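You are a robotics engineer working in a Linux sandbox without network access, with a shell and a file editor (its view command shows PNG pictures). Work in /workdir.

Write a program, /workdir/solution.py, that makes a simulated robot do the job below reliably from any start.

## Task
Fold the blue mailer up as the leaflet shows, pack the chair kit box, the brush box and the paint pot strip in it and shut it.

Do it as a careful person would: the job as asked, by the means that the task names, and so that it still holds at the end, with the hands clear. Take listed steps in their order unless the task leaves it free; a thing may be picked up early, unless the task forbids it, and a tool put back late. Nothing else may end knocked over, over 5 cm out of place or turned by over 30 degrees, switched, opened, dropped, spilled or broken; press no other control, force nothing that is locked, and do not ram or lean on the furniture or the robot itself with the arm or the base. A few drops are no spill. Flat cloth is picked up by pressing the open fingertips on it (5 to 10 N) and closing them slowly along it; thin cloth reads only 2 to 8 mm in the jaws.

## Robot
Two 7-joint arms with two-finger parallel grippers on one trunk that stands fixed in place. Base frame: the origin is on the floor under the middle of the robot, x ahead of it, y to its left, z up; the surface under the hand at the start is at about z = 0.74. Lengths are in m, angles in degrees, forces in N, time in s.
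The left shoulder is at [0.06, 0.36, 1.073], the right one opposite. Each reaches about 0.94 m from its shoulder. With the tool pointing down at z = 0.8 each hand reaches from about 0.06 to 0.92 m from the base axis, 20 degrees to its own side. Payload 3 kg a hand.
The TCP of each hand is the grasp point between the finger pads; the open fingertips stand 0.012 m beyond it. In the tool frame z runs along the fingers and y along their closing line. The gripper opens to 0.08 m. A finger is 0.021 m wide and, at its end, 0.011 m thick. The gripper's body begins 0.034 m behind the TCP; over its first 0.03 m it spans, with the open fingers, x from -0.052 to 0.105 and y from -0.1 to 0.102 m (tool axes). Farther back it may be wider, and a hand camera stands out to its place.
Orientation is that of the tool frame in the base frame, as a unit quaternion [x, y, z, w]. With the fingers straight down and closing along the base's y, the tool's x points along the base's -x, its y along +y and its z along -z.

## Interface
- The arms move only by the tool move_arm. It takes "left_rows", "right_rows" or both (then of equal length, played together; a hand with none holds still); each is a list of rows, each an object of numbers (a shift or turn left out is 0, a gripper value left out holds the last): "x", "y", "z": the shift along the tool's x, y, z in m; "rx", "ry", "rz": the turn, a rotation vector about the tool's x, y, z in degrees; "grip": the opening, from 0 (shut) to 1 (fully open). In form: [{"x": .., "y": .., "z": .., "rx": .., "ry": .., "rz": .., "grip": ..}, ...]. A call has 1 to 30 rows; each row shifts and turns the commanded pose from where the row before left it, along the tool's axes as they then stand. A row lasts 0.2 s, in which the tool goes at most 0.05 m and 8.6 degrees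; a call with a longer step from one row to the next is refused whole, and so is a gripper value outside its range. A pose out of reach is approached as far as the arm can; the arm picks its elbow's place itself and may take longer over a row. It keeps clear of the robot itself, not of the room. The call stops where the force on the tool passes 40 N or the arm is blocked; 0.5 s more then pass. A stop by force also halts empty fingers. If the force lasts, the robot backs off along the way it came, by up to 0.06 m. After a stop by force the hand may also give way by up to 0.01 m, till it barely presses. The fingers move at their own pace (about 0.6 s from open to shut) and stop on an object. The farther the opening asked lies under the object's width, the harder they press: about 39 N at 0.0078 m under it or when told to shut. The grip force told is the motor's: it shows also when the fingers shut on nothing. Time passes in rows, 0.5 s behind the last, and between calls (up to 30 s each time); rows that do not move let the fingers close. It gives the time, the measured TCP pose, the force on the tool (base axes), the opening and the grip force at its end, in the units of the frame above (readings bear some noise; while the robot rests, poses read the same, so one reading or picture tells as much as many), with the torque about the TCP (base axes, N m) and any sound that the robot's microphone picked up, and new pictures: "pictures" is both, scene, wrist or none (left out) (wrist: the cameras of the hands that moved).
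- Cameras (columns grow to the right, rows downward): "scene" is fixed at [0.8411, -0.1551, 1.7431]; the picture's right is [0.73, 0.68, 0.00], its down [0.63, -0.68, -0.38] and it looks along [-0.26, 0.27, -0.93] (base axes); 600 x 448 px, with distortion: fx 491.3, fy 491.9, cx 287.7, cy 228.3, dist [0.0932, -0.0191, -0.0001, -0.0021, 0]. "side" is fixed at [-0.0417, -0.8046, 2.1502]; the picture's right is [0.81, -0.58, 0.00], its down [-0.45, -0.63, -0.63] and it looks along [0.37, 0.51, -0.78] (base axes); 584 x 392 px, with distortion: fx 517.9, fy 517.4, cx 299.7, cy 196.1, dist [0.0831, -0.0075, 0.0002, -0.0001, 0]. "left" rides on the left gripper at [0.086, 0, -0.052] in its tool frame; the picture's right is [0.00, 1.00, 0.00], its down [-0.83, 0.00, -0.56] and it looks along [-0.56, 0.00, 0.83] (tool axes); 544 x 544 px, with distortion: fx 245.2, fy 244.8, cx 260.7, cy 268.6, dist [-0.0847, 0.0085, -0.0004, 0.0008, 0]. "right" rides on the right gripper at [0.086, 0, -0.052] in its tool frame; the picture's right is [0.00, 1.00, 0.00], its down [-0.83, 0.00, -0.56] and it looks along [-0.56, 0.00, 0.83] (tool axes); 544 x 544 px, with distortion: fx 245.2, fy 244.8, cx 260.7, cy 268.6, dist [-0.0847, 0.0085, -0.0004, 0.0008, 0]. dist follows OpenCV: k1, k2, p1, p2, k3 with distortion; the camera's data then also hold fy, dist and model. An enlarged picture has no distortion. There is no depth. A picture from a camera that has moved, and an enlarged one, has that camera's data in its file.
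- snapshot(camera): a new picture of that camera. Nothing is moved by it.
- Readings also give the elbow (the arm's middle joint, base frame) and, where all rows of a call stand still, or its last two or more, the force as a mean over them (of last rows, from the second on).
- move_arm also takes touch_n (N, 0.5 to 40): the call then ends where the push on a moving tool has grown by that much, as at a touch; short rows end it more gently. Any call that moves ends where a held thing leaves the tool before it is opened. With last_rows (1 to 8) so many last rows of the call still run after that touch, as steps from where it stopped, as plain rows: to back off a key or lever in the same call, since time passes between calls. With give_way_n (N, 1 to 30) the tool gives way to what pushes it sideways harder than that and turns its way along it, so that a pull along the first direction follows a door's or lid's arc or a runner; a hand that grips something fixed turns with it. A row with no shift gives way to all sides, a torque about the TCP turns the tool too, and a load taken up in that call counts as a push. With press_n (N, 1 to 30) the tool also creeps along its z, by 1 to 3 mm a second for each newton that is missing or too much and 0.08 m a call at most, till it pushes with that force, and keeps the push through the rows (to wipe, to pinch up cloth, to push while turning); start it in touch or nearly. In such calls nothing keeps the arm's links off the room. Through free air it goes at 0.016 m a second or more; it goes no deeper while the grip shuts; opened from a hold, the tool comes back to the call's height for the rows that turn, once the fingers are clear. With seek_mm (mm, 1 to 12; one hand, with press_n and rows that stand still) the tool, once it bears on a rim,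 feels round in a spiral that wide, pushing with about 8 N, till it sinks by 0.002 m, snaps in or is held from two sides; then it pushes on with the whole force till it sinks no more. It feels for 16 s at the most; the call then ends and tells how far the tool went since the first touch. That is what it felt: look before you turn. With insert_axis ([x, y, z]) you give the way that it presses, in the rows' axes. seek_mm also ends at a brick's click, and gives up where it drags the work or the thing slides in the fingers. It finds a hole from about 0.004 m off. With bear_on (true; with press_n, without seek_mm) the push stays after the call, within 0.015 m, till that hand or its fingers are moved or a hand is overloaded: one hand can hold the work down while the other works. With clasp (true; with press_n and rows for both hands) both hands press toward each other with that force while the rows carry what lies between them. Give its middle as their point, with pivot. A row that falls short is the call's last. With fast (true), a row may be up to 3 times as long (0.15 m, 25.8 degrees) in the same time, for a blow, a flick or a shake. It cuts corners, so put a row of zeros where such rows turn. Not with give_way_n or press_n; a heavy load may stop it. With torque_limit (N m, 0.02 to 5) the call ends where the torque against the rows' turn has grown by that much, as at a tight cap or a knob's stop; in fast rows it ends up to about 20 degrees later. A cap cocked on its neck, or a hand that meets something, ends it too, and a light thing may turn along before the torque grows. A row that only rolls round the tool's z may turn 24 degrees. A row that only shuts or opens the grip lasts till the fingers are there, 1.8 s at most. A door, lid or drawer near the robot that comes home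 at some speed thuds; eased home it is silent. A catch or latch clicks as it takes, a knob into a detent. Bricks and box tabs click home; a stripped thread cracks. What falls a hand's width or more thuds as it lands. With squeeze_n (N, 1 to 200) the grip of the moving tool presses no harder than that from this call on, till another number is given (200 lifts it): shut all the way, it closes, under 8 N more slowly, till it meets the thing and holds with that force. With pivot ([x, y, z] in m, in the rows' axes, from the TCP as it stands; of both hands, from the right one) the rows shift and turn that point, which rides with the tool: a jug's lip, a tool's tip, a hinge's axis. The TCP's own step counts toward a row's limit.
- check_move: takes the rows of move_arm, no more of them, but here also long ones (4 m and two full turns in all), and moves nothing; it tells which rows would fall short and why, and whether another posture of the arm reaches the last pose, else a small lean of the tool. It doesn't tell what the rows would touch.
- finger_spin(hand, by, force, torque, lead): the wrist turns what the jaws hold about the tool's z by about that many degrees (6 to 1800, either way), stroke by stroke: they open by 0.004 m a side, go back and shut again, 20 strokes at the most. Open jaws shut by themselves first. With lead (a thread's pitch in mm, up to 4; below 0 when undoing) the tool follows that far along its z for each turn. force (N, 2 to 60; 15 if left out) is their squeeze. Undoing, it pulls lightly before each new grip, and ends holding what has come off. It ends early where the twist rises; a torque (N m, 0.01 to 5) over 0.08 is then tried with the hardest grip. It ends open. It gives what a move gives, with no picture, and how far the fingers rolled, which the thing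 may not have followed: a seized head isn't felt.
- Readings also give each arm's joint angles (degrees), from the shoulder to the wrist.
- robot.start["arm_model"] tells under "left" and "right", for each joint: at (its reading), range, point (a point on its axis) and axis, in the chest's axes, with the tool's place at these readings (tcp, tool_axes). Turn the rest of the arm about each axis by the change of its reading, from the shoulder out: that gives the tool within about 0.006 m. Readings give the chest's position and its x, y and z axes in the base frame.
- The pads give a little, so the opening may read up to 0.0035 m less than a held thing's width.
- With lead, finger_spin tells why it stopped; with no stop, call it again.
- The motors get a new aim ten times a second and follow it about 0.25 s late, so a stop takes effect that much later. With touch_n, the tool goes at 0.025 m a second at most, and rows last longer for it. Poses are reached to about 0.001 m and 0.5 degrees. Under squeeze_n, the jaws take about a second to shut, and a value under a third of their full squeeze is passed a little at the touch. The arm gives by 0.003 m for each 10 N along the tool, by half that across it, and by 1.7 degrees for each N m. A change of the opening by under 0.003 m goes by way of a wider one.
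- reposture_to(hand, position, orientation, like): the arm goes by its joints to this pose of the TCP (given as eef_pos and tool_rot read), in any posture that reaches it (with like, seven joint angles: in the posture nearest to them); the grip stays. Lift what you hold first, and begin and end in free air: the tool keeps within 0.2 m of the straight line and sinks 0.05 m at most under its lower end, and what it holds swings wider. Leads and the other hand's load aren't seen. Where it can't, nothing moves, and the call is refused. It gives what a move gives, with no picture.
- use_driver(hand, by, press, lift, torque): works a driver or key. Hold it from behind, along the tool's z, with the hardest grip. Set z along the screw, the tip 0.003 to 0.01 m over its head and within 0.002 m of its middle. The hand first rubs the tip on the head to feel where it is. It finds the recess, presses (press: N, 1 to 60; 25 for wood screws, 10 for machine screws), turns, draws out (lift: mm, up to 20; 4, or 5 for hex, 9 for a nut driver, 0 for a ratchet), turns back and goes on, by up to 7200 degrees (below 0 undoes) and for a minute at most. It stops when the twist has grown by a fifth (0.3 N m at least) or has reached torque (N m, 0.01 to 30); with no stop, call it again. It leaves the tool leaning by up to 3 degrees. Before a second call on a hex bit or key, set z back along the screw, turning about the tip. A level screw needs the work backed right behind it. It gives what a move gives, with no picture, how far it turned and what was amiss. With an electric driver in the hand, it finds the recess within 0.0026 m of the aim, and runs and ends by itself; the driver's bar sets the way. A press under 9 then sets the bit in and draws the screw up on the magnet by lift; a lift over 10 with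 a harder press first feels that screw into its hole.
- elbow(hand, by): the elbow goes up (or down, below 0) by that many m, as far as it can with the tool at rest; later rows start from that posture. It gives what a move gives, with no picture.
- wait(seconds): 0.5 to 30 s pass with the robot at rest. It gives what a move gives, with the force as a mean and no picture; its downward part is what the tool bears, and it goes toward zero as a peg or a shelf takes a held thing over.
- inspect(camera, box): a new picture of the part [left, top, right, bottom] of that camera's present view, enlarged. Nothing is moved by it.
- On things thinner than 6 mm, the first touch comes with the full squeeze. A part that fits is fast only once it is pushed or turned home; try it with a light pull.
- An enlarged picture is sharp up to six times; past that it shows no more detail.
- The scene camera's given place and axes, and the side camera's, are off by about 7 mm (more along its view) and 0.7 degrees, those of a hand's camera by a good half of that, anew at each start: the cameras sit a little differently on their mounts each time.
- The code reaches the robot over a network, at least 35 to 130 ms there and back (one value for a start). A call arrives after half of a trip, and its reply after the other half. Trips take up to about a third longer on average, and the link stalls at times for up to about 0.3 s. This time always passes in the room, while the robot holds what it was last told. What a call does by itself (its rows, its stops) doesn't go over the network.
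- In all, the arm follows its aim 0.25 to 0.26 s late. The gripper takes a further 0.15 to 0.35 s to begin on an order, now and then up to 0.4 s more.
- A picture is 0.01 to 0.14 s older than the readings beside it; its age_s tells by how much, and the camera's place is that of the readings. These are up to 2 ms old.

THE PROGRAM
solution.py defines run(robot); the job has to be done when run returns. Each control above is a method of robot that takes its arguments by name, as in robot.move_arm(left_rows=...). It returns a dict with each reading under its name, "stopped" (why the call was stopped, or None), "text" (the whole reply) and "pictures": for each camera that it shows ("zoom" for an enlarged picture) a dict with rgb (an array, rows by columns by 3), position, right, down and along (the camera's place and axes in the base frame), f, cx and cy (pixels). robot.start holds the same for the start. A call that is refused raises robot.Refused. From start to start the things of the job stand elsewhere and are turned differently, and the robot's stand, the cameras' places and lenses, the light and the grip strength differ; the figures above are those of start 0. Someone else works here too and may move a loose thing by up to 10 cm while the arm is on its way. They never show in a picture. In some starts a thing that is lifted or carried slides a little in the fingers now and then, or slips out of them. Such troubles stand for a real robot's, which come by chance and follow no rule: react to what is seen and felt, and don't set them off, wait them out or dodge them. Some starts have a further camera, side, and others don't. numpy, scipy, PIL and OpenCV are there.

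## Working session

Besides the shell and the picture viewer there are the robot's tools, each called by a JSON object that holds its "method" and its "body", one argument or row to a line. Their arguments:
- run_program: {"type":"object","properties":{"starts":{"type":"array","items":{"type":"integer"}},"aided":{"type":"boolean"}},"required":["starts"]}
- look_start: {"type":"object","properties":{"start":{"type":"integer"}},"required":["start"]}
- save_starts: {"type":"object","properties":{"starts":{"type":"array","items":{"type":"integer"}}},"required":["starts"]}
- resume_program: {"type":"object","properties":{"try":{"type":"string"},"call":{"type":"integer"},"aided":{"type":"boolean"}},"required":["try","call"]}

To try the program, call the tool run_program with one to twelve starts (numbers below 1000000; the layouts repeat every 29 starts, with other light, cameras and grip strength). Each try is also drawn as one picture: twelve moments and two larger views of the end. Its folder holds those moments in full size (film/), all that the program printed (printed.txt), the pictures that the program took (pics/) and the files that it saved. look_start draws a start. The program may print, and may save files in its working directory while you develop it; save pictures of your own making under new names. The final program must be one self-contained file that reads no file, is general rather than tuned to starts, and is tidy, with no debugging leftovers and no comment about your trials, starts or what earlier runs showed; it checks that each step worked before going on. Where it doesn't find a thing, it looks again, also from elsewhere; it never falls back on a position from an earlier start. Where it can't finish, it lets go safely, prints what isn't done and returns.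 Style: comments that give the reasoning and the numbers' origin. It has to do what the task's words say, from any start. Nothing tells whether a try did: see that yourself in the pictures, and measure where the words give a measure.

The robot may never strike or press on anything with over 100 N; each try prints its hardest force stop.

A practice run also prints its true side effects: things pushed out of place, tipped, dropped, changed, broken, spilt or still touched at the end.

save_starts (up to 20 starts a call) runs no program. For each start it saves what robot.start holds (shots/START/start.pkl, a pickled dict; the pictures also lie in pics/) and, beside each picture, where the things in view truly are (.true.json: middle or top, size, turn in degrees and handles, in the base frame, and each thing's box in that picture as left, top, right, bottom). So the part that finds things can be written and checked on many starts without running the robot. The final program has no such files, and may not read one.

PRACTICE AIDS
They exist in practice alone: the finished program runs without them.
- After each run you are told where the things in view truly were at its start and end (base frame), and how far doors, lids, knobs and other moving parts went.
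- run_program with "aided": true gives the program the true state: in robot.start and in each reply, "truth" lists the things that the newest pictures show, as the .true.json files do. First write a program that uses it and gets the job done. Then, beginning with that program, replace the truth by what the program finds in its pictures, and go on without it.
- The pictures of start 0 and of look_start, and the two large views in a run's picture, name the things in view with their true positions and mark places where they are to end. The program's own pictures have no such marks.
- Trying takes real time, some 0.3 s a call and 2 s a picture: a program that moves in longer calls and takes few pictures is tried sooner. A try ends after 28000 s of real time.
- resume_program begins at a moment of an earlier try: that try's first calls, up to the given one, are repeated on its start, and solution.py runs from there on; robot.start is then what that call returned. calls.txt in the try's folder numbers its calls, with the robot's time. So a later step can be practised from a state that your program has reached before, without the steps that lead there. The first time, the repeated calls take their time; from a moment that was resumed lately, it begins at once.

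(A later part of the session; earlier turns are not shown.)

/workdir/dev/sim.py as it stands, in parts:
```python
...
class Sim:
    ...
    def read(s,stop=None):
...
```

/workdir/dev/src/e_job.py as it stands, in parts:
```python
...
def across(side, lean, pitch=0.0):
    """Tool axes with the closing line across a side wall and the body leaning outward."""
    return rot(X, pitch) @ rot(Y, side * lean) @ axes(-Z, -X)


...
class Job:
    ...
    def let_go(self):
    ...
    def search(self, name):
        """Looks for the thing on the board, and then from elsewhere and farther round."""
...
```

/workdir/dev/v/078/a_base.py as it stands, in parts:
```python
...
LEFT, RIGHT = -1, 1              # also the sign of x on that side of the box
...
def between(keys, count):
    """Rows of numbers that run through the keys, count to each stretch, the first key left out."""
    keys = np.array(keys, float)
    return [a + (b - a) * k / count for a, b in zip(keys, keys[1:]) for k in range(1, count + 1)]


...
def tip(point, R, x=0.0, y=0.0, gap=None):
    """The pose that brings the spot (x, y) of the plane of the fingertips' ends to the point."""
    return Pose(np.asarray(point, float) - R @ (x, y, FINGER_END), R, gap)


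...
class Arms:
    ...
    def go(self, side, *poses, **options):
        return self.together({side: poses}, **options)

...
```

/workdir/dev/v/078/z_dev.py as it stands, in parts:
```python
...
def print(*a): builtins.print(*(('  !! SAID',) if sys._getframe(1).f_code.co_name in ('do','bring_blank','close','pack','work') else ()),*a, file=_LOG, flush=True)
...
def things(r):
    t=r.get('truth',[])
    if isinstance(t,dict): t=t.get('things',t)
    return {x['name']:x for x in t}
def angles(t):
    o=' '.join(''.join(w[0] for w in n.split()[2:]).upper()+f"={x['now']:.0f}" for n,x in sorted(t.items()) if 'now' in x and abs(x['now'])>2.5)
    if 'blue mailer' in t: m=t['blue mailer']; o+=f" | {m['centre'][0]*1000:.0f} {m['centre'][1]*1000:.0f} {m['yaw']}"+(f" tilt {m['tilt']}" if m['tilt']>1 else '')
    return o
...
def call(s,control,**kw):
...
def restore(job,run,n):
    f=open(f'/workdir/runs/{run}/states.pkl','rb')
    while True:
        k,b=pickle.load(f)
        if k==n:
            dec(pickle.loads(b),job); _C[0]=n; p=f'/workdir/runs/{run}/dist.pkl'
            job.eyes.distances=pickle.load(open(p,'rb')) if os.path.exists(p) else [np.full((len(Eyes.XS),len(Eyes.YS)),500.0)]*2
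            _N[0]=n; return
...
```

{"method": "run_program", "body": {
  "starts": [57,59,64],
  "aided": true
}}

```text
start 57: the program ran to its end; ended at 738 s after 371 calls; force stops 0; side effects: none; picture: runs/079_start57/film.png
truly, at the start (base frame, m): blue mailer middle [0.635, 0.223, 0.741], turned -73.0 degrees; chair kit box middle [0.584, -0.111, 0.76], turned -128.0 degrees; blue mailer inside top [0.639, 0.224, 0.743], turned -73.0 degrees; brush box middle [0.651, -0.163, 0.76], turned -128.0 degrees; paint pot strip middle [0.71, -0.209, 0.76], turned -128.0 degrees; blue mailer front wall middle [0.554, 0.197, 0.741], turned to 0.0 degrees (shut 90.0, open 0.0); blue mailer left front ear middle [0.523, 0.301, 0.741], turned to -0.0 degrees (shut 90.0, open 0.0); packing board middle [0.651, -0.163, 0.746], turned -128.0 degrees; blue mailer right front ear middle [0.587, 0.095, 0.741], turned to -0.0 degrees (shut 90.0, open 0.0); blue mailer left outer wall middle [0.599, 0.339, 0.741], turned to -0.0 degrees (shut 90.0, open 0.0); blue mailer right outer wall middle [0.671, 0.106, 0.741], turned to -0.0 degrees (shut 90.0, open 0.0); blue mailer left wall top middle [0.588, 0.374, 0.741], turned to -0.0 degrees (shut 90.0, open 0.0); blue mailer back wall middle [0.716, 0.248, 0.741], turned to -0.0 degrees (shut 90.0, open 0.0); blue mailer right wall top middle [0.682, 0.071, 0.741], turned to -0.0 degrees (shut 90.0, open 0.0); blue mailer left inner wall middle [0.577, 0.409, 0.741], turned to -0.0 degrees (shut 90.0, open 0.0); blue mailer left back ear middle [0.683, 0.35, 0.741], turned to 0.0 degrees (shut 90.0, open 0.0)
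truly, at the end (base frame, m): blue mailer middle [0.533, 0.145, 0.741], turned -90.0 degrees; chair kit box middle [0.535, 0.146, 0.751], turned -90.0 degrees; blue mailer inside top [0.537, 0.145, 0.743], turned -90.0 degrees; brush box middle [0.534, 0.146, 0.767], turned -89.0 degrees; paint pot strip middle [0.534, 0.147, 0.783], turned -94.0 degrees; blue mailer right wall top middle [0.534, 0.06, 0.808], turned to 92.5 degrees (shut 90.0, open 0.0); blue mailer left wall top middle [0.533, 0.23, 0.809], turned to 88.5 degrees (shut 90.0, open 0.0); blue mailer right lid wing middle [0.541, 0.069, 0.783], turned to 92.7 degrees (shut 90.0, open 0.0); blue mailer left lid wing middle [0.54, 0.221, 0.783], turned to 93.9 degrees (shut 90.0, open 0.0); blue mailer right outer wall middle [0.534, 0.057, 0.775], turned to 89.6 degrees (shut 90.0, open 0.0); blue mailer right inner wall middle [0.534, 0.064, 0.776], turned to 86.8 degrees (shut 90.0, open 0.0); blue mailer right front ear middle [0.505, 0.06, 0.774], turned to 89.4 degrees (shut 90.0, open 0.0); blue mailer left outer wall middle [0.533, 0.234, 0.775], turned to 89.6 degrees (shut 90.0, open 0.0); blue mailer left inner wall middle [0.533, 0.227, 0.776], turned to 90.9 degrees (shut 90.0, open 0.0); blue mailer lid middle [0.539, 0.145, 0.807], turned to 95.2 degrees (shut 90.0, open 0.0); blue mailer left front ear middle [0.504, 0.23, 0.774], turned to 89.4 degrees (shut 90.0, open 0.0)
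truly, parts that move: blue mailer front wall turns from 90 (shut) to 0 (open) degrees: 0 at the start, -13.3 to 147.4 on the way, 89.2 at the end; blue mailer left front ear turns from 90 (shut) to 0 (open) degrees: -0 at the start, -22.1 to 90.4 on the way, 89.4 at the end; blue mailer right front ear turns from 90 (shut) to 0 (open) degrees: -0 at the start, -22.1 to 90.7 on the way, 89.4 at the end; blue mailer left outer wall turns from 90 (shut) to 0 (open) degrees: -0 at the start, -0.1 to 90.4 on the way, 89.6 at the end; blue mailer right outer wall turns from 90 (shut) to 0 (open) degrees: -0 at the start, -0.1 to 90.4 on the way, 89.6 at the end; blue mailer left wall top turns from 90 (shut) to 0 (open) degrees: -0 at the start, -0 to 91 on the way, 88.5 at the end; blue mailer back wall turns from 90 (shut) to 0 (open) degrees: -0 at the start, -0 to 134.8 on the way, 86.3 at the end; blue mailer right wall top turns from 90 (shut) to 0 (open) degrees: -0 at the start, -0 to 92.6 on the way, 92.5 at the end

start 59: the program ran to its end; ended at 617 s after 283 calls; force stops 1, the hardest at 42 N; side effects: none; picture: runs/079_start59/film.png
truly, at the start (base frame, m): blue mailer middle [0.521, 0.128, 0.741], turned -21.0 degrees; chair kit box middle [0.447, -0.168, 0.76], turned -99.0 degrees; blue mailer inside top [0.522, 0.131, 0.743], turned -21.0 degrees; brush box middle [0.531, -0.181, 0.76], turned -99.0 degrees; paint pot strip middle [0.605, -0.193, 0.76], turned -99.0 degrees; packing board middle [0.531, -0.181, 0.746], turned -99.0 degrees; blue mailer left back ear middle [0.45, 0.244, 0.741], turned to 0.0 degrees (shut 90.0, open 0.0); blue mailer back wall middle [0.551, 0.207, 0.741], turned to -0.0 degrees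 (shut 90.0, open 0.0); blue mailer left outer wall middle [0.407, 0.171, 0.741], turned to -0.0 degrees (shut 90.0, open 0.0); blue mailer left lid wing middle [0.486, 0.321, 0.741], turned to 0.0 degrees (shut 90.0, open 0.0); blue mailer left wall top middle [0.372, 0.185, 0.741], turned to -0.0 degrees (shut 90.0, open 0.0); blue mailer lid middle [0.581, 0.285, 0.741], turned to -0.0 degrees (shut 90.0, open 0.0); blue mailer left inner wall middle [0.339, 0.198, 0.741], turned to -0.0 degrees (shut 90.0, open 0.0); blue mailer left front ear middle [0.39, 0.088, 0.741], turned to -0.0 degrees (shut 90.0, open 0.0); blue mailer front wall middle [0.49, 0.049, 0.741], turned to 0.0 degrees (shut 90.0, open 0.0); blue mailer right back ear middle [0.651, 0.167, 0.741], turned to 0.0 degrees (shut 90.0, open 0.0)
truly, at the end (base frame, m): blue mailer middle [0.545, 0.135, 0.741], turned -89.0 degrees; chair kit box middle [0.447, -0.168, 0.76], turned -99.0 degrees; blue mailer inside top [0.549, 0.135, 0.743], turned -89.0 degrees; brush box middle [0.531, -0.181, 0.76], turned -99.0 degrees; paint pot strip middle [0.605, -0.193, 0.76], turned -99.0 degrees; blue mailer right wall top middle [0.546, 0.05, 0.809], turned to 85.7 degrees (shut 90.0, open 0.0); blue mailer left inner wall middle [0.542, 0.282, 0.801], turned to 38.2 degrees (shut 90.0, open 0.0); blue mailer left lid wing middle [0.644, 0.239, 0.835], turned to -1.1 degrees (shut 90.0, open 0.0); blue mailer right lid wing middle [0.647, 0.036, 0.836], turned to 0.9 degrees (shut 90.0, open 0.0); blue mailer tuck flap middle [0.692, 0.138, 0.893], turned to 47.0 degrees (shut 90.0, open 0.0); blue mailer right outer wall middle [0.546, 0.047, 0.775], turned to 89.6 degrees (shut 90.0, open 0.0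); blue mailer right inner wall middle [0.546, 0.054, 0.776], turned to 93.7 degrees (shut 90.0, open 0.0); blue mailer left front ear middle [0.515, 0.222, 0.773], turned to 84.2 degrees (shut 90.0, open 0.0); blue mailer right front ear middle [0.518, 0.05, 0.773], turned to 89.5 degrees (shut 90.0, open 0.0); blue mailer left back ear middle [0.577, 0.226, 0.776], turned to 76.4 degrees (shut 90.0, open 0.0); blue mailer lid middle [0.646, 0.137, 0.836], turned to -49.1 degrees (shut 90.0, open 0.0)
truly, parts that move: blue mailer left back ear turns from 90 (shut) to 0 (open) degrees: 0 at the start, -0.3 to 98.5 on the way, 76.4 at the end; blue mailer back wall turns from 90 (shut) to 0 (open) degrees: -0 at the start, -0 to 134.6 on the way, 82.9 at the end; blue mailer left outer wall turns from 90 (shut) to 0 (open) degrees: -0 at the start, -0.3 to 89.6 on the way, 18.4 at the end; blue mailer left lid wing turns from 90 (shut) to 0 (open) degrees: 0 at the start, -2.3 to 0.5 on the way, -1.1 at the end; blue mailer left wall top turns from 90 (shut) to 0 (open) degrees: -0 at the start, -0 to 149.8 on the way, 46.8 at the end; blue mailer lid turns from 90 (shut) to 0 (open) degrees: -0 at the start, -96.5 to 0.4 on the way, -49.1 at the end; blue mailer left inner wall turns from 90 (shut) to 0 (open) degrees: -0 at the start, -48.6 to 96 on the way, 38.2 at the end; blue mailer left front ear turns from 90 (shut) to 0 (open) degrees: -0 at the start, -21.2 to 94.5 on the way, 84.2 at the end

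start 64: the program ran to its end; ended at 138 s after 74 calls; force stops 0; side effects: none; picture: runs/079_start64/film.png
truly, at the start (base frame, m): blue mailer middle [0.583, 0.299, 0.741], turned -120.0 degrees; chair kit box middle [0.639, -0.038, 0.76], turned 86.0 degrees; blue mailer inside top [0.587, 0.297, 0.743], turned -120.0 degrees; brush box middle [0.554, -0.032, 0.76], turned 86.0 degrees; paint pot strip middle [0.479, -0.026, 0.76], turned 86.0 degrees; blue mailer front wall middle [0.51, 0.342, 0.741], turned to 0.0 degrees (shut 90.0, open 0.0); packing board middle [0.554, -0.032, 0.746], turned 86.0 degrees; blue mailer right front ear middle [0.457, 0.248, 0.741], turned to -0.0 degrees (shut 90.0, open 0.0); blue mailer left front ear middle [0.566, 0.434, 0.741], turned to -0.0 degrees (shut 90.0, open 0.0); blue mailer right outer wall middle [0.522, 0.194, 0.741], turned to -0.0 degrees (shut 90.0, open 0.0); blue mailer right wall top middle [0.503, 0.162, 0.741], turned to -0.0 degrees (shut 90.0, open 0.0); blue mailer left outer wall middle [0.645, 0.404, 0.741], turned to -0.0 degrees (shut 90.0, open 0.0); blue mailer back wall middle [0.657, 0.256, 0.741], turned to -0.0 degrees (shut 90.0, open 0.0); blue mailer right inner wall middle [0.485, 0.131, 0.741], turned to -0.0 degrees (shut 90.0, open 0.0); blue mailer right back ear middle [0.601, 0.164, 0.741], turned to 0.0 degrees (shut 90.0, open 0.0); blue mailer left wall top middle [0.664, 0.436, 0.741], turned to -0.0 degrees (shut 90.0, open 0.0)
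truly, at the end (base frame, m): blue mailer middle [0.53, 0.301, 0.742], turned -91.0 degrees; chair kit box middle [0.639, -0.038, 0.76], turned 86.0 degrees; blue mailer inside top [0.534, 0.301, 0.743], turned -91.0 degrees; brush box middle [0.554, -0.032, 0.76], turned 86.0 degrees; paint pot strip middle [0.479, -0.026, 0.76], turned 86.0 degrees; blue mailer right lid wing middle [0.685, 0.197, 0.791], turned to 0.2 degrees (shut 90.0, open 0.0); blue mailer right back ear middle [0.609, 0.192, 0.755], turned to 0.2 degrees (shut 90.0, open 0.0); blue mailer right front ear middle [0.446, 0.195, 0.75], turned to 0.0 degrees (shut 90.0, open 0.0); blue mailer lid middle [0.688, 0.298, 0.791], turned to 0.3 degrees (shut 90.0, open 0.0); blue mailer right outer wall middle [0.528, 0.179, 0.742], turned to 0.1 degrees (shut 90.0, open 0.0); blue mailer back wall middle [0.612, 0.3, 0.756], turned to 24.8 degrees (shut 90.0, open 0.0); blue mailer front wall middle [0.447, 0.303, 0.75], turned to 15.6 degrees (shut 90.0, open 0.0); blue mailer right wall top middle [0.527, 0.142, 0.742], turned to 0.0 degrees (shut 90.0, open 0.0); blue mailer tuck flap middle [0.759, 0.297, 0.825], turned to 1.3 degrees (shut 90.0, open 0.0); blue mailer right inner wall middle [0.527, 0.106, 0.742], turned to -0.0 degrees (shut 90.0, open 0.0); packing board middle [0.554, -0.032, 0.746], turned 86.0 degrees
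truly, parts that move: blue mailer front wall turns from 90 (shut) to 0 (open) degrees: 0 at the start, -2.4 to 54.7 on the way, 15.6 at the end; blue mailer right front ear turns from 90 (shut) to 0 (open) degrees: -0 at the start, -0 to -0 on the way, 0 at the end; blue mailer left front ear turns from 90 (shut) to 0 (open) degrees: -0 at the start, -0 to 0.5 on the way, 0.4 at the end; blue mailer right outer wall turns from 90 (shut) to 0 (open) degrees: -0 at the start, -0 to 0.1 on the way, 0.1 at the end; blue mailer right wall top turns from 90 (shut) to 0 (open) degrees: -0 at the start, -0 to -0 on the way, 0 at the end; blue mailer left outer wall turns from 90 (shut) to 0 (open) degrees: -0 at the start, -0 to 0.4 on the way, 0.1 at the end; blue mailer back wall turns from 90 (shut) to 0 (open) degrees: -0 at the start, -0 to 62.8 on the way, 24.8 at the end; blue mailer right inner wall turns from 90 (shut) to 0 (open) degrees: -0 at the start, -0 to -0 on the way, -0 at the end
```

```bash
cd /workdir; dev/sm 079 "SURVEY"; echo; grep -n "" runs/079_start64/log.txt | sed -n 28,62p | cut -c1-250
```

```text
== 079_start57
SURVEY edge 445 at 635 223 -73 board 653 -164 52
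  !! FIT 1s 546 128 -90.3 err [1.1 4.9 0.7] FW=90(90) BW=82(83) L=-65 TF=43 RLW=92
  !! FIT none 19s
  !! FIT 1s 533 149 -89.6 err [0.1 3.6 0.4] FW=86 BW=87 L=98(95) TF=88
== 079_start59
SURVEY edge 345 at 520 128 -21 board 531 -181 81
  !! stopped in row 18 (left hand): the force on the tool passed its limit at 42 N
  !! SAID Trying to lock the left wall: stopped in row 18 (left hand): the force on the tool passed its limit at 42 N.
  !! FIT 25s 544 60 -90.3 err [ 6.   1.2 -0.3] FW=88(90) BW=88 L=-58(-50) TF=52(47) LOW=11 LWT=54 LIW=16(38)
  !! SAID Stopped, as three tries to lock the left wall have failed.  Not done: the left ears and side wall; the lid's wings; packing the three things; shutting the lid.
== 079_start64
SURVEY edge 395 at 583 299 -120 board 554 -32 86
  !! right hand out of reach, : row 12 (row 12: the arm would meet the other arm; short by 0.005 m and 0.0 degrees)
  !! SAID Trying to raise the front and back walls: a pose was out of reach.
  !! blank not still
  !! SAID Stopped, as the blank is not to be seen.  Not done: raising the front and back walls; setting them upright; the right ears and side wall; the left ears and side

28:#31 raise_walls R[62.3,-95.0,5.6] F[0,0,0] g47.7 q[61,52,8,94,-76,46,38]
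29:#32 raise_walls R[61.4,-83.6,50.3] F[-1,-1,-2] g4.1 q[54,47,12,96,-67,43,27]
30:#33 raise_walls R[61.5,-83.6,50.3] F[-2,1,1] g2.6 q[55,47,12,96,-67,43,27]
31:#34 raise_walls L[-49.9,4.5,67.4] F[0,1,-1] g0.2 q[5,21,-11,134,37,53,22]
32:#35 pin L[-67.4,204.1,56.9] F[0,0,0] g0.2 q[0,48,-9,87,33,71,32]
33:#36 pin L[-68.7,203.6,22.5] F[0,0,0] g0.2 q[0,52,-8,86,34,69,31]
34:#37 pin L[-68.3,204.0,18.6] F[1,-3,7] g0.2 q[0,52,-8,86,34,68,32]
35:#38 pin L[-68.3,204.1,18.2] F[1,-11,24] g0.2 q[0,53,-8,85,34,68,32]
36:#39 pin L[-68.3,204.0,18.2] F[2,-1,25] g0.2 q[0,52,-8,86,34,68,31]
37:#40 raise_walls R[60.9,-20.4,147.2] F[2,-5,3] g2.4 q[47,40,17,93,-56,46,9]
38:  !! right hand out of reach, approached as far as the arm can: row 12 (row 12: the arm would meet the other arm; short by 0.005 m and 0.0 degrees)
39:  !! SAID Trying to raise the front and back walls: a pose was out of reach.
40:#41 withdraw L[-68.4,204.0,18.1] F[2,0,27] g0.2 q[0,52,-8,86,34,68,31]
41:#42 withdraw L[-100.9,219.2,192.3] F[0,0,-1] g0.2 q[-3,40,-10,81,29,85,37]
42:#43 withdraw R[60.5,-17.8,145.0] F[0,0,0] g32.2 q[47,40,16,92,-56,47,10]
43:#44 withdraw R[60.5,-52.0,206.1] F[0,0,0] g32.2 q[47,33,19,96,-52,51,8]
44:#45 do L[-240.7,-17.6,229.8] F[-1,0,-1] g0.2 q[-16,0,-16,134,23,63,-47] R[240.6,-18.4,228.9] F[0,1,0] g32.2 q[13,9,33,131,29,26,22]
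45:#46 look L[-140.8,-22.2,294.6] F[0,1,0] g79.5 q[-6,-22,-11,148,16,52,-91] R[140.0,-22.8,296.0] F[0,0,-1] g80.0 q[22,16,32,112,-9,39,-3]
46:LOOK 6 fit_box: FW=16 | 530 301 -91.0
47:FIT 21s 529 301 -90.9 err [-1.1  0.3  0.1] FW=13(16) BW=26 L=-1 TF=0
48:#49 turn_wrists L[-155.0,-74.3,142.7] F[1,0,0] g79.5 q[-23,-2,10,155,2,27,-16] R[154.5,75.2,140.0] F[1,0,0] g80.0 q[24,50,27,76,-24,60,-35]
49:#50 both L[-154.4,-75.1,51.5] F[0,-1,0] g0.3 q[-22,15,6,153,-8,12,-9] R[152.9,75.6,51.4] F[0,0,0] g0.0 q[26,59,24,73,-26,53,-34]
50:LOOK 7 blank_still_at: BW=25 FW=16 | 530 301 -91.0
51:  !! blank not still
52:#53 both L[-154.8,-75.4,143.8] F[0,0,1] g0.3 q[-24,-3,10,155,1,28,-15] R[154.4,74.5,141.8] F[-1,0,-1] g0.0 q[23,50,28,76,-25,60,-34]
53:#54 bring_blank L[-101.9,-42.3,266.1] F[0,-1,0] g80.0 q[-12,-18,3,150,15,43,-69] R[105.4,-39.0,266.2] F[1,0,-1] g79.4 q[29,27,27,98,-17,48,13]
54:LOOK 8 look_round: FW=16 | 530 301 -91.0
55:#57 bring_blank L[70.6,-8.0,349.8] F[-1,0,0] g80.0 q[-16,-15,29,130,8,64,10] R[471.5,-2.6,349.0] F[-1,-1,0] g79.4 q[8,-10,14,127,3,63,20]
56:LOOK 9 look_down: BW=25 FW=16 | 530 301 -91.0
57:#60 bring_blank L[-136.3,27.2,265.0] F[0,1,0] g80.0 q[-16,-2,4,132,15,52,-102] R[67.5,-64.0,265.0] F[-1,0,0] g79.4 q[35,31,26,90,-23,53,40]
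58:LOOK 10 look_round: FW=16 | 530 301 -91.0
59:#63 bring_blank L[70.9,-7.6,351.0] F[-1,0,0] g80.0 q[-15,-15,29,130,8,63,10] R[470.4,-1.4,348.5] F[0,0,1] g79.4 q[8,-10,14,126,3,63,20]
60:LOOK 11 look_down: BW=25 FW=16 | 530 301 -91.0
61:#66 bring_blank L[-58.6,-72.5,266.3] F[0,0,0] g80.0 q[-11,-26,10,158,16,39,-38] R[129.7,31.6,266.1] F[0,0,0] g79.4 q[22,33,29,88,-12,53,-28]
62:LOOK 12 look_round: BW=25 FW=16 | 530 301 -91.0
```

```bash
cd /workdir; grep -n "raise_side\|LOOK\|FIT\|roll_side\|!!" runs/079_start59/log.txt | tail -n 62 | cut -c1-210
```

```text
167:LOOK 13 fit_box: LFE=-7 L=-48 RBE=90 RFE=89 RIW=92 ROW=90 RWT=88 TF=47 | 499 157 -78.0
168:FIT 4s 498 157 -78.0 err [-0.9  0.3 -0. ] FW=84 BW=91 L=-48(-48) TF=51(47) ROW=89(90) RWT=55(88) RIW=87(92)
188:LOOK 14 fit_box: BW=83 FW=90 LBE=76 LFE=84 L=-49 RBE=89 RFE=89 RIW=92 ROW=90 RWT=88 | 544 129 -90.0
189:FIT 1s 543 130 -89.7 err [-0.8  0.7  0.3] FW=92(90) BW=83(83) L=-49(-49) TF=50 LFE=84(84) LBE=76(76)
190:#186 raise_side L[-265.2,-28.1,57.8] F[1,0,0] g0.2 q[-16,28,-3,130,58,61,24]
191:#187 raise_side R[58.5,-16.4,95.3] F[1,0,0] g2.7 q[33,37,2,103,49,54,-84]
192:#188 raise_side L[-198.8,-5.9,82.7] F[-3,0,1] g0.2 q[-11,24,1,132,63,57,29]
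193:#189 raise_side L[-165.7,-21.8,88.6] F[0,1,-1] g0.2 q[-9,21,3,136,66,55,29] R[57.3,-51.3,58.4] F[1,0,1] g2.8 q[37,34,9,118,68,18,-111]
196:#192 raise_side L[-91.0,-12.0,102.5] F[-1,0,0] g0.2 q[-4,20,8,135,72,50,33]
197:#193 raise_side L[-65.8,-10.7,81.7] F[0,0,5] g0.2 q[-2,23,10,134,76,48,31]
198:#194 raise_side L[-226.5,-11.3,148.3] F[0,0,0] g0.2 q[-13,15,-1,133,56,64,35]
199:#195 raise_side L[-240.1,-20.5,229.6] F[0,-1,0] g0.2 q[-10,-3,2,139,32,53,-30]
201:LOOK 15 fit_box: BW=83 FW=90 LBE=78 LFE=85 L=-53 RBE=89 RFE=89 RIW=92 ROW=90 RWT=88 | 544 130 -90.0
202:FIT 1s 543 130 -89.7 err [-0.9  0.   0.3] FW=88(90) BW=82(83) L=-54(-53) TF=51 LOW=44 LWT=29 LIW=24
203:#198 roll_side L[-91.6,-3.4,94.5] F[-3,-1,7] g54.4 q[-1,20,7,134,69,46,-53]
204:#199 roll_side L[-80.3,-3.0,80.3] F[-1,0,1] g54.5 q[0,23,8,133,71,45,-55]
208:#203 roll_side L[-67.2,-0.2,65.9] F[1,1,2] g43.5 q[32,23,-11,135,26,22,-3]
209:  !! stopped in row 18 (left hand): the force on the tool passed its limit at 42 N (the readings are from after the stop); the commanded pose is now the measured one
210:  !! SAID Trying to lock the left wall: stopped in row 18 (left hand): the force on the tool passed its limit at 42 N (the readings are from after the stop); the commanded pose is now the measured one.
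216:LOOK 16 fit_box: LIW=55 LWT=40 L=-51 RBE=89 RFE=89 RIW=92 ROW=90 RWT=87 TF=47 | 544 107 -93.0
217:FIT 25s 543 107 -92.6 err [-1.   0.4  0.4] FW=88 BW=84 L=-52(-51) TF=51(47) LOW=49 LWT=60(40) LIW=30(55)
228:#221 roll_side L[-95.2,-2.3,95.3] F[-10,-2,14] g55.4 q[30,22,-25,133,76,55,-56]
229:#222 roll_side L[-90.0,-1.1,88.9] F[-18,-5,28] g53.3 q[31,23,-24,132,77,54,-56]
233:#226 roll_side L[-75.9,-1.7,45.6] F[-1,0,12] g32.5 q[59,32,-36,132,44,28,-13]
234:#227 roll_side L[-75.6,-1.6,46.5] F[-1,1,6] g32.8 q[59,32,-36,132,44,28,-13]
235:#228 roll_side L[-75.7,-1.3,45.3] F[-2,0,14] g32.4 q[59,32,-36,132,44,27,-13]
236:#229 roll_side L[-77.2,-5.2,48.2] F[0,-1,1] g26.9 q[60,32,-38,133,42,28,-12]
237:#230 roll_side L[-79.8,-4.3,48.5] F[1,-1,1] g20.8 q[60,32,-37,133,43,27,-13]
238:#231 roll_side L[-82.6,-3.8,48.8] F[0,-1,1] g15.3 q[59,31,-37,133,43,28,-13]
239:#232 roll_side L[-84.8,-4.5,49.8] F[0,-1,1] g10.0 q[59,31,-37,133,43,27,-13]
240:#233 roll_side L[-84.7,-4.5,49.9] F[0,0,1] g2.3 q[59,31,-37,133,42,27,-13]
241:#234 roll_side L[-84.8,-4.4,49.4] F[0,-1,1] g3.0 q[59,31,-37,133,43,27,-13]
242:#235 roll_side L[-84.8,-4.3,42.1] F[-1,-2,8] g3.0 q[58,32,-36,133,44,27,-14]
243:#236 roll_side L[-84.8,-4.1,41.6] F[-1,-4,14] g3.0 q[58,32,-36,133,44,26,-14]
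244:#237 roll_side L[-85.1,-3.8,40.8] F[-2,-9,28] g3.0 q[57,32,-35,133,44,26,-14]
245:#238 roll_side L[-85.2,-3.7,42.1] F[-1,-1,1] g27.8 q[58,32,-35,133,44,26,-14]
246:#239 roll_side L[-85.2,-3.3,41.7] F[0,-2,5] g27.8 q[57,32,-35,133,44,27,-14]
247:#240 roll_side L[-83.4,-3.1,33.1] F[0,-4,20] g27.8 q[56,34,-34,132,45,26,-15]
248:#241 roll_side L[-117.4,-4.7,180.3] F[1,1,0] g27.8 q[64,7,-51,138,9,38,7]
251:LOOK 17 fit_box: FW=90 LIW=38 L=-50 RBE=89 RFE=89 RIW=93 ROW=90 RWT=86 TF=47 | 538 59 -90.0
252:  !! FIT 25s 544 60 -90.3 err [ 6.   1.2 -0.3] FW=88(90) BW=88 L=-58(-50) TF=52(47) LOW=11 LWT=54 LIW=16(38)
263:#256 roll_side L[-89.7,-5.9,91.1] F[0,0,0] g55.1 q[50,29,-46,133,84,65,-58]
264:#257 roll_side L[-79.5,-6.2,79.7] F[-1,1,0] g53.7 q[51,32,-45,132,86,66,-59]
268:#261 roll_side L[-75.1,-4.2,41.5] F[0,-1,2] g32.8 q[65,35,-41,132,50,30,-17]
269:#262 roll_side L[-75.2,-4.2,36.7] F[1,-1,2] g32.8 q[64,36,-40,131,50,29,-17]
270:#263 roll_side L[-74.6,-2.5,31.5] F[0,1,15] g32.8 q[63,37,-39,130,51,30,-18]
271:#264 roll_side L[-77.3,-6.3,34.6] F[0,1,1] g26.9 q[64,36,-40,132,51,29,-17]
272:#265 roll_side L[-80.5,-4.1,36.6] F[0,0,1] g21.0 q[64,36,-40,132,50,29,-17]
273:#266 roll_side L[-81.7,-4.2,35.9] F[2,0,4] g15.9 q[63,36,-40,132,50,29,-18]
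274:#267 roll_side L[-85.3,-4.5,35.4] F[0,-1,0] g10.4 q[62,36,-40,132,51,29,-18]
275:#268 roll_side L[-84.8,-3.8,35.7] F[-1,0,0] g2.4 q[62,36,-40,132,50,29,-18]
276:#269 roll_side L[-84.8,-3.7,35.3] F[0,0,3] g2.9 q[62,36,-40,131,50,29,-18]
277:#270 roll_side L[-84.8,-3.6,35.2] F[0,-1,6] g2.9 q[62,36,-40,131,50,30,-18]
278:#271 roll_side L[-84.8,-3.1,31.7] F[0,0,8] g2.8 q[62,36,-39,131,51,29,-19]
279:#272 roll_side L[-84.5,-1.6,29.6] F[0,0,28] g2.9 q[61,37,-39,131,51,29,-19]
280:#273 roll_side L[-84.7,-1.8,30.5] F[0,0,0] g27.8 q[61,36,-39,131,50,30,-18]
281:#274 roll_side L[-84.6,-1.0,30.3] F[0,-1,5] g27.8 q[61,37,-39,131,50,29,-18]
282:#275 roll_side L[-84.6,-0.5,29.0] F[-1,-4,27] g28.0 q[61,37,-38,131,51,28,-19]
283:#276 roll_side L[-115.0,-6.1,179.4] F[0,0,0] g27.8 q[63,6,-49,139,8,37,8]
286:LOOK 18 fit_box: LBE=76 LFE=84 LIW=38 L=-49 RFE=90 RIW=94 ROW=90 RWT=86 TF=47 | 545 135 -89.0
287:FIT 4s 544 136 -88.8 err [-0.9  0.6  0.2] FW=88 BW=82 L=-49(-49) TF=51(47) LOW=18 LWT=55 LIW=29(38)
290:  !! SAID Stopped, as three tries to lock the left wall have failed.  Not done: the left ears and side wall; the lid's wings; packing the three things; shutting the lid.
```

```bash
cd /workdir; python3 - <<'E'
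import glob,re
for d in sorted(glob.glob('runs/07[5679]_*')):
    L=open(d+'/log.txt').read().split('\n')
    # find left roll
    idx=[i for i,l in enumerate(L) if re.match(r'#\d+ roll_side L',l)]
    if not idx: continue
    i=idx[0]
    look=[l for l in L[:i] if l.startswith('LOOK')][-1]; fit=[l for l in L[:i] if 'FIT' in l][-1]
    g=lambda k,s:(re.findall(k+r'=(-?\d+)',s) or ['-'])[0]
    fs=[re.search(r'F\[(.*?)\]',L[k]).group(1) for k in idx[:4]]
    zs=[re.search(r'L\[(.*?)\]',L[k]).group(1) for k in idx[2:3]]
    print(d[5:].ljust(12),'LBE',g('LBE',look),'LFE',g('LFE',look),'BW',g('BW',look),'| fit',g('LOW',fit),g('LWT',fit),g('LIW',fit),re.search(r'err \[.*?\]',fit).group(0) if 'err' in fit else '', '|',' / '.join(fs),zs)
E
sed -n 203,217p runs/079_start59/log.txt | cut -c1-200
```

```text
075_start35  LBE 78 LFE 85 BW 83 | fit 44 34 19 err [-0.4 -1.4 -0.3] | -2,0,0 / -1,0,0 / 0,-1,2 / -1,-1,5 ['-75.4,-3.2,41.2']
075_start37  LBE 78 LFE 86 BW 83 | fit 44 37 17 err [ 0.5 -1.1  0.5] | 0,0,-1 / -1,0,0 / 1,0,0 / 0,1,3 ['-74.7,-4.0,42.0']
075_start40  LBE 78 LFE 86 BW 82 | fit 45 32 19 err [1.3 0.5 0.2] | -1,0,0 / -1,-1,0 / 0,0,0 / 0,-2,6 ['-74.9,-3.6,41.5']
075_start53  LBE 78 LFE 85 BW 82 | fit 44 28 23 err [-0.8 -0.2  0.3] | -2,1,0 / -1,0,0 / 1,1,1 / 0,0,5 ['-74.9,-3.4,41.8']
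075_start54  LBE 78 LFE 85 BW 82 | fit 43 39 14 err [-0.5 -0.   0.1] | 0,0,0 / 0,1,0 / -1,1,1 / -1,-1,4 ['-75.4,-4.2,42.3']
076_start29  LBE 78 LFE 86 BW 82 | fit 44 36 16 err [0.3 0.1 0.1] | 0,0,1 / -1,1,1 / 0,0,0 / 0,-1,4 ['-75.7,-4.3,41.9']
076_start30  LBE 79 LFE 85 BW 83 | fit 45 29 19 err [ 0.  -0.9 -0.1] | 0,-1,-1 / -1,0,0 / 0,-1,1 / 1,-1,4 ['-75.7,-2.8,41.1']
076_start31  LBE 78 LFE 85 BW 83 | fit 43 37 17 err [1.7 0.2 0.2] | -2,-2,10 / -1,0,-1 / 0,0,0 / 0,0,4 ['-74.5,-4.5,41.1']
076_start33  LBE 78 LFE 86 BW 82 | fit 43 58 -7 err [-0.1 -0.3  0.2] | -1,0,0 / -1,-1,0 / -1,2,2 / 0,-1,4 ['-74.4,-3.5,41.6']
076_start34  LBE 78 LFE 86 BW 83 | fit 43 42 6 err [ 0.4 -1.2  0.2] | 0,1,0 / 0,-1,1 / 0,0,-1 / 0,-2,4 ['-74.6,-4.6,41.5']
076_start36  LBE 78 LFE 86 BW 82 | fit 43 37 17 err [ 0.2 -0.9 -0.3] | 0,0,0 / 0,0,-1 / 0,0,0 / -1,-1,4 ['-73.7,-4.2,40.9']
076_start38  LBE 78 LFE 86 BW 83 | fit 43 34 18 err [-0.4 -1.   0.4] | 0,-1,0 / -1,0,0 / 0,1,1 / 0,0,4 ['-74.9,-3.8,42.1']
076_start39  LBE 78 LFE 86 BW 83 | fit 43 34 19 err [-0.6 -1.4  0.7] | -1,-1,1 / -1,0,0 / -1,0,1 / -1,0,4 ['-75.1,-4.0,40.7']
076_start41  LBE 78 LFE 86 BW 83 | fit 44 35 18 err [-0.2 -0.5 -0. ] | 0,0,-1 / -1,0,-1 / 1,1,0 / 1,1,3 ['-74.2,-3.3,41.5']
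076_start42  LBE 78 LFE 86 BW 82 | fit 44 44 9 err [0.4 0.2 0.4] | -1,1,-1 / 0,0,0 / 0,0,-1 / -1,-1,4 ['-74.0,-3.8,40.9']
076_start85  LBE 78 LFE 86 BW 83 | fit 45 24 27 err [-0.4 -0.8 -0.1] | -1,0,0 / -1,-1,0 / 1,0,1 / 0,0,3 ['-74.5,-4.1,41.8']
077_start32  LBE 78 LFE 86 BW 83 | fit 42 43 10 err [ 0.8 -1.2 -0.2] | -1,0,0 / 0,0,1 / 0,1,0 / 0,0,5 ['-74.1,-2.8,41.7']
077_start42  LBE 78 LFE 86 BW 83 | fit 43 41 12 err [ 0.2 -0.4  0.3] | -1,0,0 / 0,1,0 / -1,-1,1 / -1,-1,4 ['-75.6,-3.3,41.4']
077_start43  LBE 79 LFE 86 BW 83 | fit 44 34 13 err [-0.1 -0.3  0.1] | 0,0,0 / 0,0,0 / 1,0,0 / -1,-1,5 ['-74.9,-3.9,40.8']
077_start44  LBE 79 LFE 86 BW 83 | fit 44 30 17 err [ 0.7 -1.1  0. ] | -1,0,0 / -2,1,1 / 0,0,0 / 0,-1,3 ['-74.2,-3.4,40.4']
077_start45  LBE 79 LFE 86 BW 83 | fit 46 31 16 err [-0.5 -0.1  0.1] | 0,0,1 / -1,0,0 / -1,-1,0 / 0,0,4 ['-73.7,-3.8,41.0']
077_start46  LBE 79 LFE 86 BW 83 | fit 44 39 9 err [ 0.4 -0.1  0.2] | 0,-1,1 / -2,1,-1 / 0,1,2 / 0,0,2 ['-74.1,-4.8,41.6']
077_start47  LBE 78 LFE 85 BW 83 | fit 44 32 21 err [-0.  -0.6 -0.1] | -1,-1,0 / 0,1,1 / 0,0,0 / 0,0,4 ['-74.2,-3.7,41.8']
077_start48  LBE 79 LFE 85 BW 83 | fit 44 29 24 err [ 0.2 -1.6 -0. ] | 0,0,0 / -3,2,0 / 1,-1,1 / -1,-1,5 ['-74.1,-4.6,40.4']
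077_start49  LBE 79 LFE 86 BW 83 | fit 45 33 14 err [ 1.2 -0.5  0.4] | 0,1,1 / -1,0,0 / 0,0,0 / -1,0,2 ['-74.9,-3.8,41.9']
077_start50  LBE 78 LFE 86 BW 83 | fit 45 24 26 err [-0.5 -0.3 -0.2] | 0,-1,1 / 0,1,1 / -1,0,0 / 1,-2,5 ['-76.0,-3.6,40.5']
077_start51  LBE 78 LFE 86 BW 83 | fit 43 36 18 err [-0.6 -0.9  0.5] | 0,0,0 / -1,0,0 / 0,0,1 / -1,1,3 ['-74.1,-5.3,41.1']
077_start52  LBE 79 LFE 86 BW 83 | fit 45 36 12 err [-1.3 -0.8  0.2] | 0,0,0 / -1,1,0 / 0,0,1 / 0,1,3 ['-75.1,-4.9,41.4']
079_start57  LBE 78 LFE 85 BW 83 | fit 41 54 1 err [ 0.5  0.6 -0.1] | -4,-2,12 / 0,0,0 / 0,0,0 / 0,-1,4 ['-75.8,-3.6,40.8']
079_start59  LBE 78 LFE 85 BW 83 | fit 44 29 24 err [-0.9  0.   0.3] | -3,-1,7 / -1,0,1 / 1,1,2 / -10,-2,14 ['-67.2,-0.2,65.9']
#198 roll_side L[-91.6,-3.4,94.5] F[-3,-1,7] g54.4 q[-1,20,7,134,69,46,-53]
#199 roll_side L[-80.3,-3.0,80.3] F[-1,0,1] g54.5 q[0,23,8,133,71,45,-55]
#200 let_go R[57.8,-58.8,56.9] F[1,2,2] g2.8 q[35,34,15,119,78,8,-123]
#201 let_go R[57.7,-58.8,55.7] F[0,0,0] g31.8 q[35,34,15,119,78,8,-124]
#202 let_go R[140.1,-20.4,295.8] F[0,0,0] g31.8 q[45,2,-9,127,13,38,-37]
#203 roll_side L[-67.2,-0.2,65.9] F[1,1,2] g43.5 q[32,23,-11,135,26,22,-3]
  !! stopped in row 18 (left hand): the force on the tool passed its limit at 42 N (the readings are from after the stop); the commanded pose is now the measured one
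  !! SAID Trying to lock the left wall: stopped in row 18 (left hand): the force on the tool passed its limit at 42 N (the readings are from after the stop); the commanded pose is now the measured one
#204 withdraw L[-68.4,-0.7,65.9] F[0,-1,0] g40.1 q[32,23,-12,135,26,22,-2]
#205 withdraw L[-73.8,-1.8,200.1] F[-1,0,0] g39.5 q[35,3,-18,136,10,39,10]
#206 withdraw R[141.3,-19.5,296.0] F[0,0,0] g31.8 q[45,2,-9,127,13,38,-37]
#207 do L[-240.0,-20.1,231.3] F[1,0,1] g39.5 q[22,-4,-30,140,29,52,-28] R[240.1,-20.4,231.3] F[1,0,0] g31.8 q[38,2,-13,136,39,39,-6]
#208 look L[-140.8,-21.3,294.7] F[0,1,0] g79.8 q[32,-16,-24,144,10,42,-61] R[139.0,-21.6,295.7] F[0,0,0] g80.0 q[42,1,-6,127,13,37,-37]
LOOK 16 fit_box: LIW=55 LWT=40 L=-51 RBE=89 RFE=89 RIW=92 ROW=90 RWT=87 TF=47 | 544 107 -93.0
FIT 25s 543 107 -92.6 err [-1.   0.4  0.4] FW=88 BW=84 L=-52(-51) TF=51(47) LOW=49 LWT=60(40) LIW=30(55)
```

```bash
cd /workdir; cat dev/src/m.py; sed -n 196,204p runs/079_start59/log.txt | cut -c1-150; sed -n 193,200p runs/079_start59/calls.txt; ls runs/079_start59/pics | tail -n 20; grep -n "roll_side R" -B3 runs/079_start59/log.txt | head -12 | cut -c1-200
```

```text
def MAIN(job):
    restore(job,'072_start54',304)
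    arms=job.arms; side=LEFT; gap=62
    def hand(yz, roll, gap, x=50.0):
        return tip((side * x, *yz), level_hand(side, roll - 90), gap=gap)
    def astride(opening, from_crease, roll, gap=gap):    # placed by where the back finger meets the lid
        c, s = cs(roll)
        spot = on_lid(83, 180 - 83 - opening, LID_LENGTH - from_crease, -HALF_CARD)
        return hand(spot + (gap / 2 * c + FINGER_HALF * s, gap / 2 * s - FINGER_HALF * c), roll, gap)
    def bending(opening, tuck, down_tuck):       # the front finger meets the tuck that far from its crease
        corner = HALF_CARD * np.tan(np.radians(tuck / 2))
        c, s = cs(tuck)
        skew = np.degrees(np.arcsin((down_tuck + corner) * s / gap))
        return astride(opening, gap * cs(skew)[0] - (down_tuck + corner) * c - corner, 180 - opening + skew)
    keys = [(72, 40, 50), (62, 62, 50), (54, 82, 49), (46, 98, 47), (38, 107, 45), (32, 107, 42), (26, 105, 33), (21, 103, 24)]
    see(job,0,'right')
    for k in range(7):
        arms.go(side, *[bending(*key) for key in between(keys[k:k+2], 5)]); see(job,keys[k+1],'right')
    arms.go(side, astride(21, 40, 182), step=5); see(job,'rel','right')
    arms.go(side, *[astride(*key, 182) for key in between([(21, 40), (1, 30)], 10)]); see(job,'low','right')
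    arms.press(side, 6); see(job,'pressed','right')
    here = arms.aimed(side)
    arms.go(side, here.moved(z=50), here.back(100).moved(z=100), aside(side)); see(job,'off','right')
    job.lift_off(-side, 100); job.look(); job.arms.call('wait',seconds=10); job.look(); job.press_lid(); job.look(); see(job,'','scene')
#192 raise_side L[-91.0,-12.0,102.5] F[-1,0,0] g0.2 q[-4,20,8,135,72,50,33]
#193 raise_side L[-65.8,-10.7,81.7] F[0,0,5] g0.2 q[-2,23,10,134,76,48,31]
#194 raise_side L[-226.5,-11.3,148.3] F[0,0,0] g0.2 q[-13,15,-1,133,56,64,35]
#195 raise_side L[-240.1,-20.5,229.6] F[0,-1,0] g0.2 q[-10,-3,2,139,32,53,-30]
#196 look L[-140.5,-21.6,293.7] F[0,1,-1] g80.1 q[0,-15,7,144,23,44,-71]
LOOK 15 fit_box: BW=83 FW=90 LBE=78 LFE=85 L=-53 RBE=89 RFE=89 RIW=92 ROW=90 RWT=88 | 544 130 -90.0
FIT 1s 543 130 -89.7 err [-0.9  0.   0.3] FW=88(90) BW=82(83) L=-54(-53) TF=51 LOW=44 LWT=29 LIW=24
#198 roll_side L[-91.6,-3.4,94.5] F[-3,-1,7] g54.4 q[-1,20,7,134,69,46,-53]
#199 roll_side L[-80.3,-3.0,80.3] F[-1,0,1] g54.5 q[0,23,8,133,71,45,-55]
193 403.5 s move_arm
194 406.7 s move_arm
195 410.1 s move_arm
196 412.6 s move_arm
197 412.7 s snapshot
198 421.3 s move_arm
199 423.4 s move_arm
200 424.4 s move_arm
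198_right.json
198_right.png
220_left.json
220_left.png
234_left.json
234_left.png
247_left.json
247_left.png
248_right.json
248_right.png
285_left.json
285_left.png
286_right.json
286_right.png
322_left.json
322_left.png
323_right.json
323_right.png
327_scene.json
327_scene.png
140-#139 lock_first_side R[140.7,-21.0,295.2] F[0,0,0] g80.0 q[11,6,28,122,12,40,-45]
141-LOOK 12 fit_box: BW=91 FW=82 LFE=-7 L=-32 RIW=17 TF=84 | 500 159 -78.0
142-FIT 1s 499 160 -78.0 err [-0.5  1.4  0. ] FW=82(82) BW=91(91) L=-33(-32) TF=84(84)
143:#141 roll_side R[91.3,-3.6,90.2] F[0,1,0] g55.0 q[10,36,30,116,62,28,-35]
144:#142 roll_side R[81.6,-4.0,78.8] F[0,0,1] g54.1 q[11,39,30,115,62,27,-35]
145:#143 roll_side R[75.1,-4.2,40.7] F[-1,0,1] g36.8 q[55,41,-11,106,13,35,25]
146:#144 roll_side R[75.4,-3.9,36.1] F[0,-1,4] g33.3 q[55,41,-11,106,13,34,25]
147:#145 roll_side R[74.9,-3.7,35.5] F[1,-3,14] g33.4 q[55,41,-11,106,13,34,25]
148:#146 roll_side R[78.2,-5.6,36.7] F[-1,-1,-1] g27.6 q[55,41,-11,107,13,33,24]
149:#147 roll_side R[80.0,-4.3,37.8] F[2,-1,-3] g21.3 q[55,41,-10,107,13,34,24]
150:#148 roll_side R[82.2,-4.3,38.7] F[1,-1,-1] g17.1 q[54,40,-10,107,13,33,24]
151:#149 roll_side R[86.0,-3.8,39.4] F[0,-1,0] g10.8 q[54,40,-11,108,12,34,24]
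```

```bash
cd /workdir; cat >> dev/src/z_dev.py <<'E'
def see_all(job,tag='',cams=('scene','left','right'),keep=None):
    T={}
    for c in cams: T.update(things(job.arms.call('snapshot',camera=c)))
    o=angles(T)
    if keep: o=' '.join(w for w in o.split('|')[0].split() if re.match(keep,w))+' |'+o.split('|')[-1]
    print('SEE',tag,o); return T
E
cat > dev/src/m.py <<'E'
def MAIN(job):
    restore(job,'079_start59',197)
    arms=job.arms; side=LEFT
    job.look()
    def straddle(x, z, lean, gap):       # (x, z) is the end of the outer pad
        return tip((side * x, -4, z), across(side, lean), y=-side * gap / 2, gap=gap)
    arc = [(215, 52, 45, 56), (182, 56, 45, 56), (155, 67, 45, 56), (125, 69, 45, 56), (100, 63, 45, 55), (90, 52, 45, 54)]
    down = [arc[-1], (90, 52, 35, 50), (90, 50, 25, 44), (90, 45, 15, 38), (90.5, 36, 4, 36), (91, 29, 0, 33)]
    K='L[A-Z]{2}|BW|FW'
    arms.go(side, straddle(225, 140, 45, 56), straddle(*arc[0])); see_all(job,'start',keep=K)
    keys=between(arc,4)
    for k in range(0,len(keys),2):
        arms.go(side, *[straddle(*key) for key in keys[k:k+2]]); see_all(job,keys[k+1],keep=K)
    job.let_go()
    keys=between(down,4)
    for k in range(0,len(keys),2):
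        arms.go(side, *[straddle(*key) for key in keys[k:k+2]]); see_all(job,keys[k+1],keep=K)
E
dev/build vision m.py
```

```text
(no output)
```

{"method": "resume_program", "body": {
  "try": "079_start59",
  "call": 197,
  "aided": true
}}

```text
start 59: the program ran to its end; ended at 451 s after 91 calls; force stops 0; side effects: mailer left side is still touched; mailer left inner is still touched; picture: runs/080_start59/film.png
truly, at the start (base frame, m): blue mailer middle [0.521, 0.128, 0.741], turned -21.0 degrees; chair kit box middle [0.447, -0.168, 0.76], turned -99.0 degrees; blue mailer inside top [0.522, 0.131, 0.743], turned -21.0 degrees; brush box middle [0.531, -0.181, 0.76], turned -99.0 degrees; paint pot strip middle [0.605, -0.193, 0.76], turned -99.0 degrees; packing board middle [0.531, -0.181, 0.746], turned -99.0 degrees; blue mailer left back ear middle [0.45, 0.244, 0.741], turned to 0.0 degrees (shut 90.0, open 0.0); blue mailer back wall middle [0.551, 0.207, 0.741], turned to -0.0 degrees (shut 90.0, open 0.0); blue mailer left outer wall middle [0.407, 0.171, 0.741], turned to -0.0 degrees (shut 90.0, open 0.0); blue mailer left lid wing middle [0.486, 0.321, 0.741], turned to 0.0 degrees (shut 90.0, open 0.0); blue mailer left wall top middle [0.372, 0.185, 0.741], turned to -0.0 degrees (shut 90.0, open 0.0); blue mailer lid middle [0.581, 0.285, 0.741], turned to -0.0 degrees (shut 90.0, open 0.0); blue mailer left inner wall middle [0.339, 0.198, 0.741], turned to -0.0 degrees (shut 90.0, open 0.0); blue mailer left front ear middle [0.39, 0.088, 0.741], turned to -0.0 degrees (shut 90.0, open 0.0); blue mailer front wall middle [0.49, 0.049, 0.741], turned to 0.0 degrees (shut 90.0, open 0.0); blue mailer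 right back ear middle [0.651, 0.167, 0.741], turned to 0.0 degrees (shut 90.0, open 0.0)
truly, at the end (base frame, m): blue mailer middle [0.544, 0.131, 0.742], turned -89.0 degrees; chair kit box middle [0.447, -0.168, 0.76], turned -99.0 degrees; blue mailer inside top [0.548, 0.131, 0.743], turned -89.0 degrees; brush box middle [0.531, -0.181, 0.76], turned -99.0 degrees; paint pot strip middle [0.605, -0.193, 0.76], turned -99.0 degrees; blue mailer left inner wall middle [0.544, 0.197, 0.781], turned to 62.9 degrees (shut 90.0, open 0.0); blue mailer left outer wall middle [0.543, 0.22, 0.775], turned to 89.4 degrees (shut 90.0, open 0.0); blue mailer left wall top middle [0.543, 0.216, 0.809], turned to 87.3 degrees (shut 90.0, open 0.0); blue mailer left front ear middle [0.511, 0.216, 0.776], turned to 89.4 degrees (shut 90.0, open 0.0); blue mailer left back ear middle [0.577, 0.216, 0.776], turned to 89.8 degrees (shut 90.0, open 0.0); blue mailer front wall middle [0.489, 0.131, 0.775], turned to 83.3 degrees (shut 90.0, open 0.0); blue mailer back wall middle [0.6, 0.132, 0.775], turned to 82.5 degrees (shut 90.0, open 0.0); blue mailer left lid wing middle [0.646, 0.234, 0.834], turned to -1.3 degrees (shut 90.0, open 0.0); blue mailer lid middle [0.647, 0.132, 0.834], turned to -50.8 degrees (shut 90.0, open 0.0); blue mailer right inner wall middle [0.545, 0.05, 0.777], turned to 96.8 degrees (shut 90.0, open 0.0); blue mailer right front ear middle [0.512, 0.046, 0.776], turned to 89.4 degrees (shut 90.0, open 0.0)
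truly, parts that move: blue mailer left back ear turns from 90 (shut) to 0 (open) degrees: 0 at the start, -0.6 to 90 on the way, 89.8 at the end; blue mailer back wall turns from 90 (shut) to 0 (open) degrees: -0 at the start, -0 to 134.8 on the way, 82.5 at the end; blue mailer left outer wall turns from 90 (shut) to 0 (open) degrees: -0 at the start, -0.1 to 90.4 on the way, 89.4 at the end; blue mailer left lid wing turns from 90 (shut) to 0 (open) degrees: 0 at the start, -1.5 to 1.2 on the way, -1.3 at the end; blue mailer left wall top turns from 90 (shut) to 0 (open) degrees: -0 at the start, -12.6 to 87.3 on the way, 87.3 at the end; blue mailer lid turns from 90 (shut) to 0 (open) degrees: -0 at the start, -96.3 to 0.5 on the way, -50.8 at the end; blue mailer left inner wall turns from 90 (shut) to 0 (open) degrees: -0 at the start, -36.3 to 62.9 on the way, 62.9 at the end; blue mailer left front ear turns from 90 (shut) to 0 (open) degrees: -0 at the start, -20.6 to 90 on the way, 89.4 at the end
```

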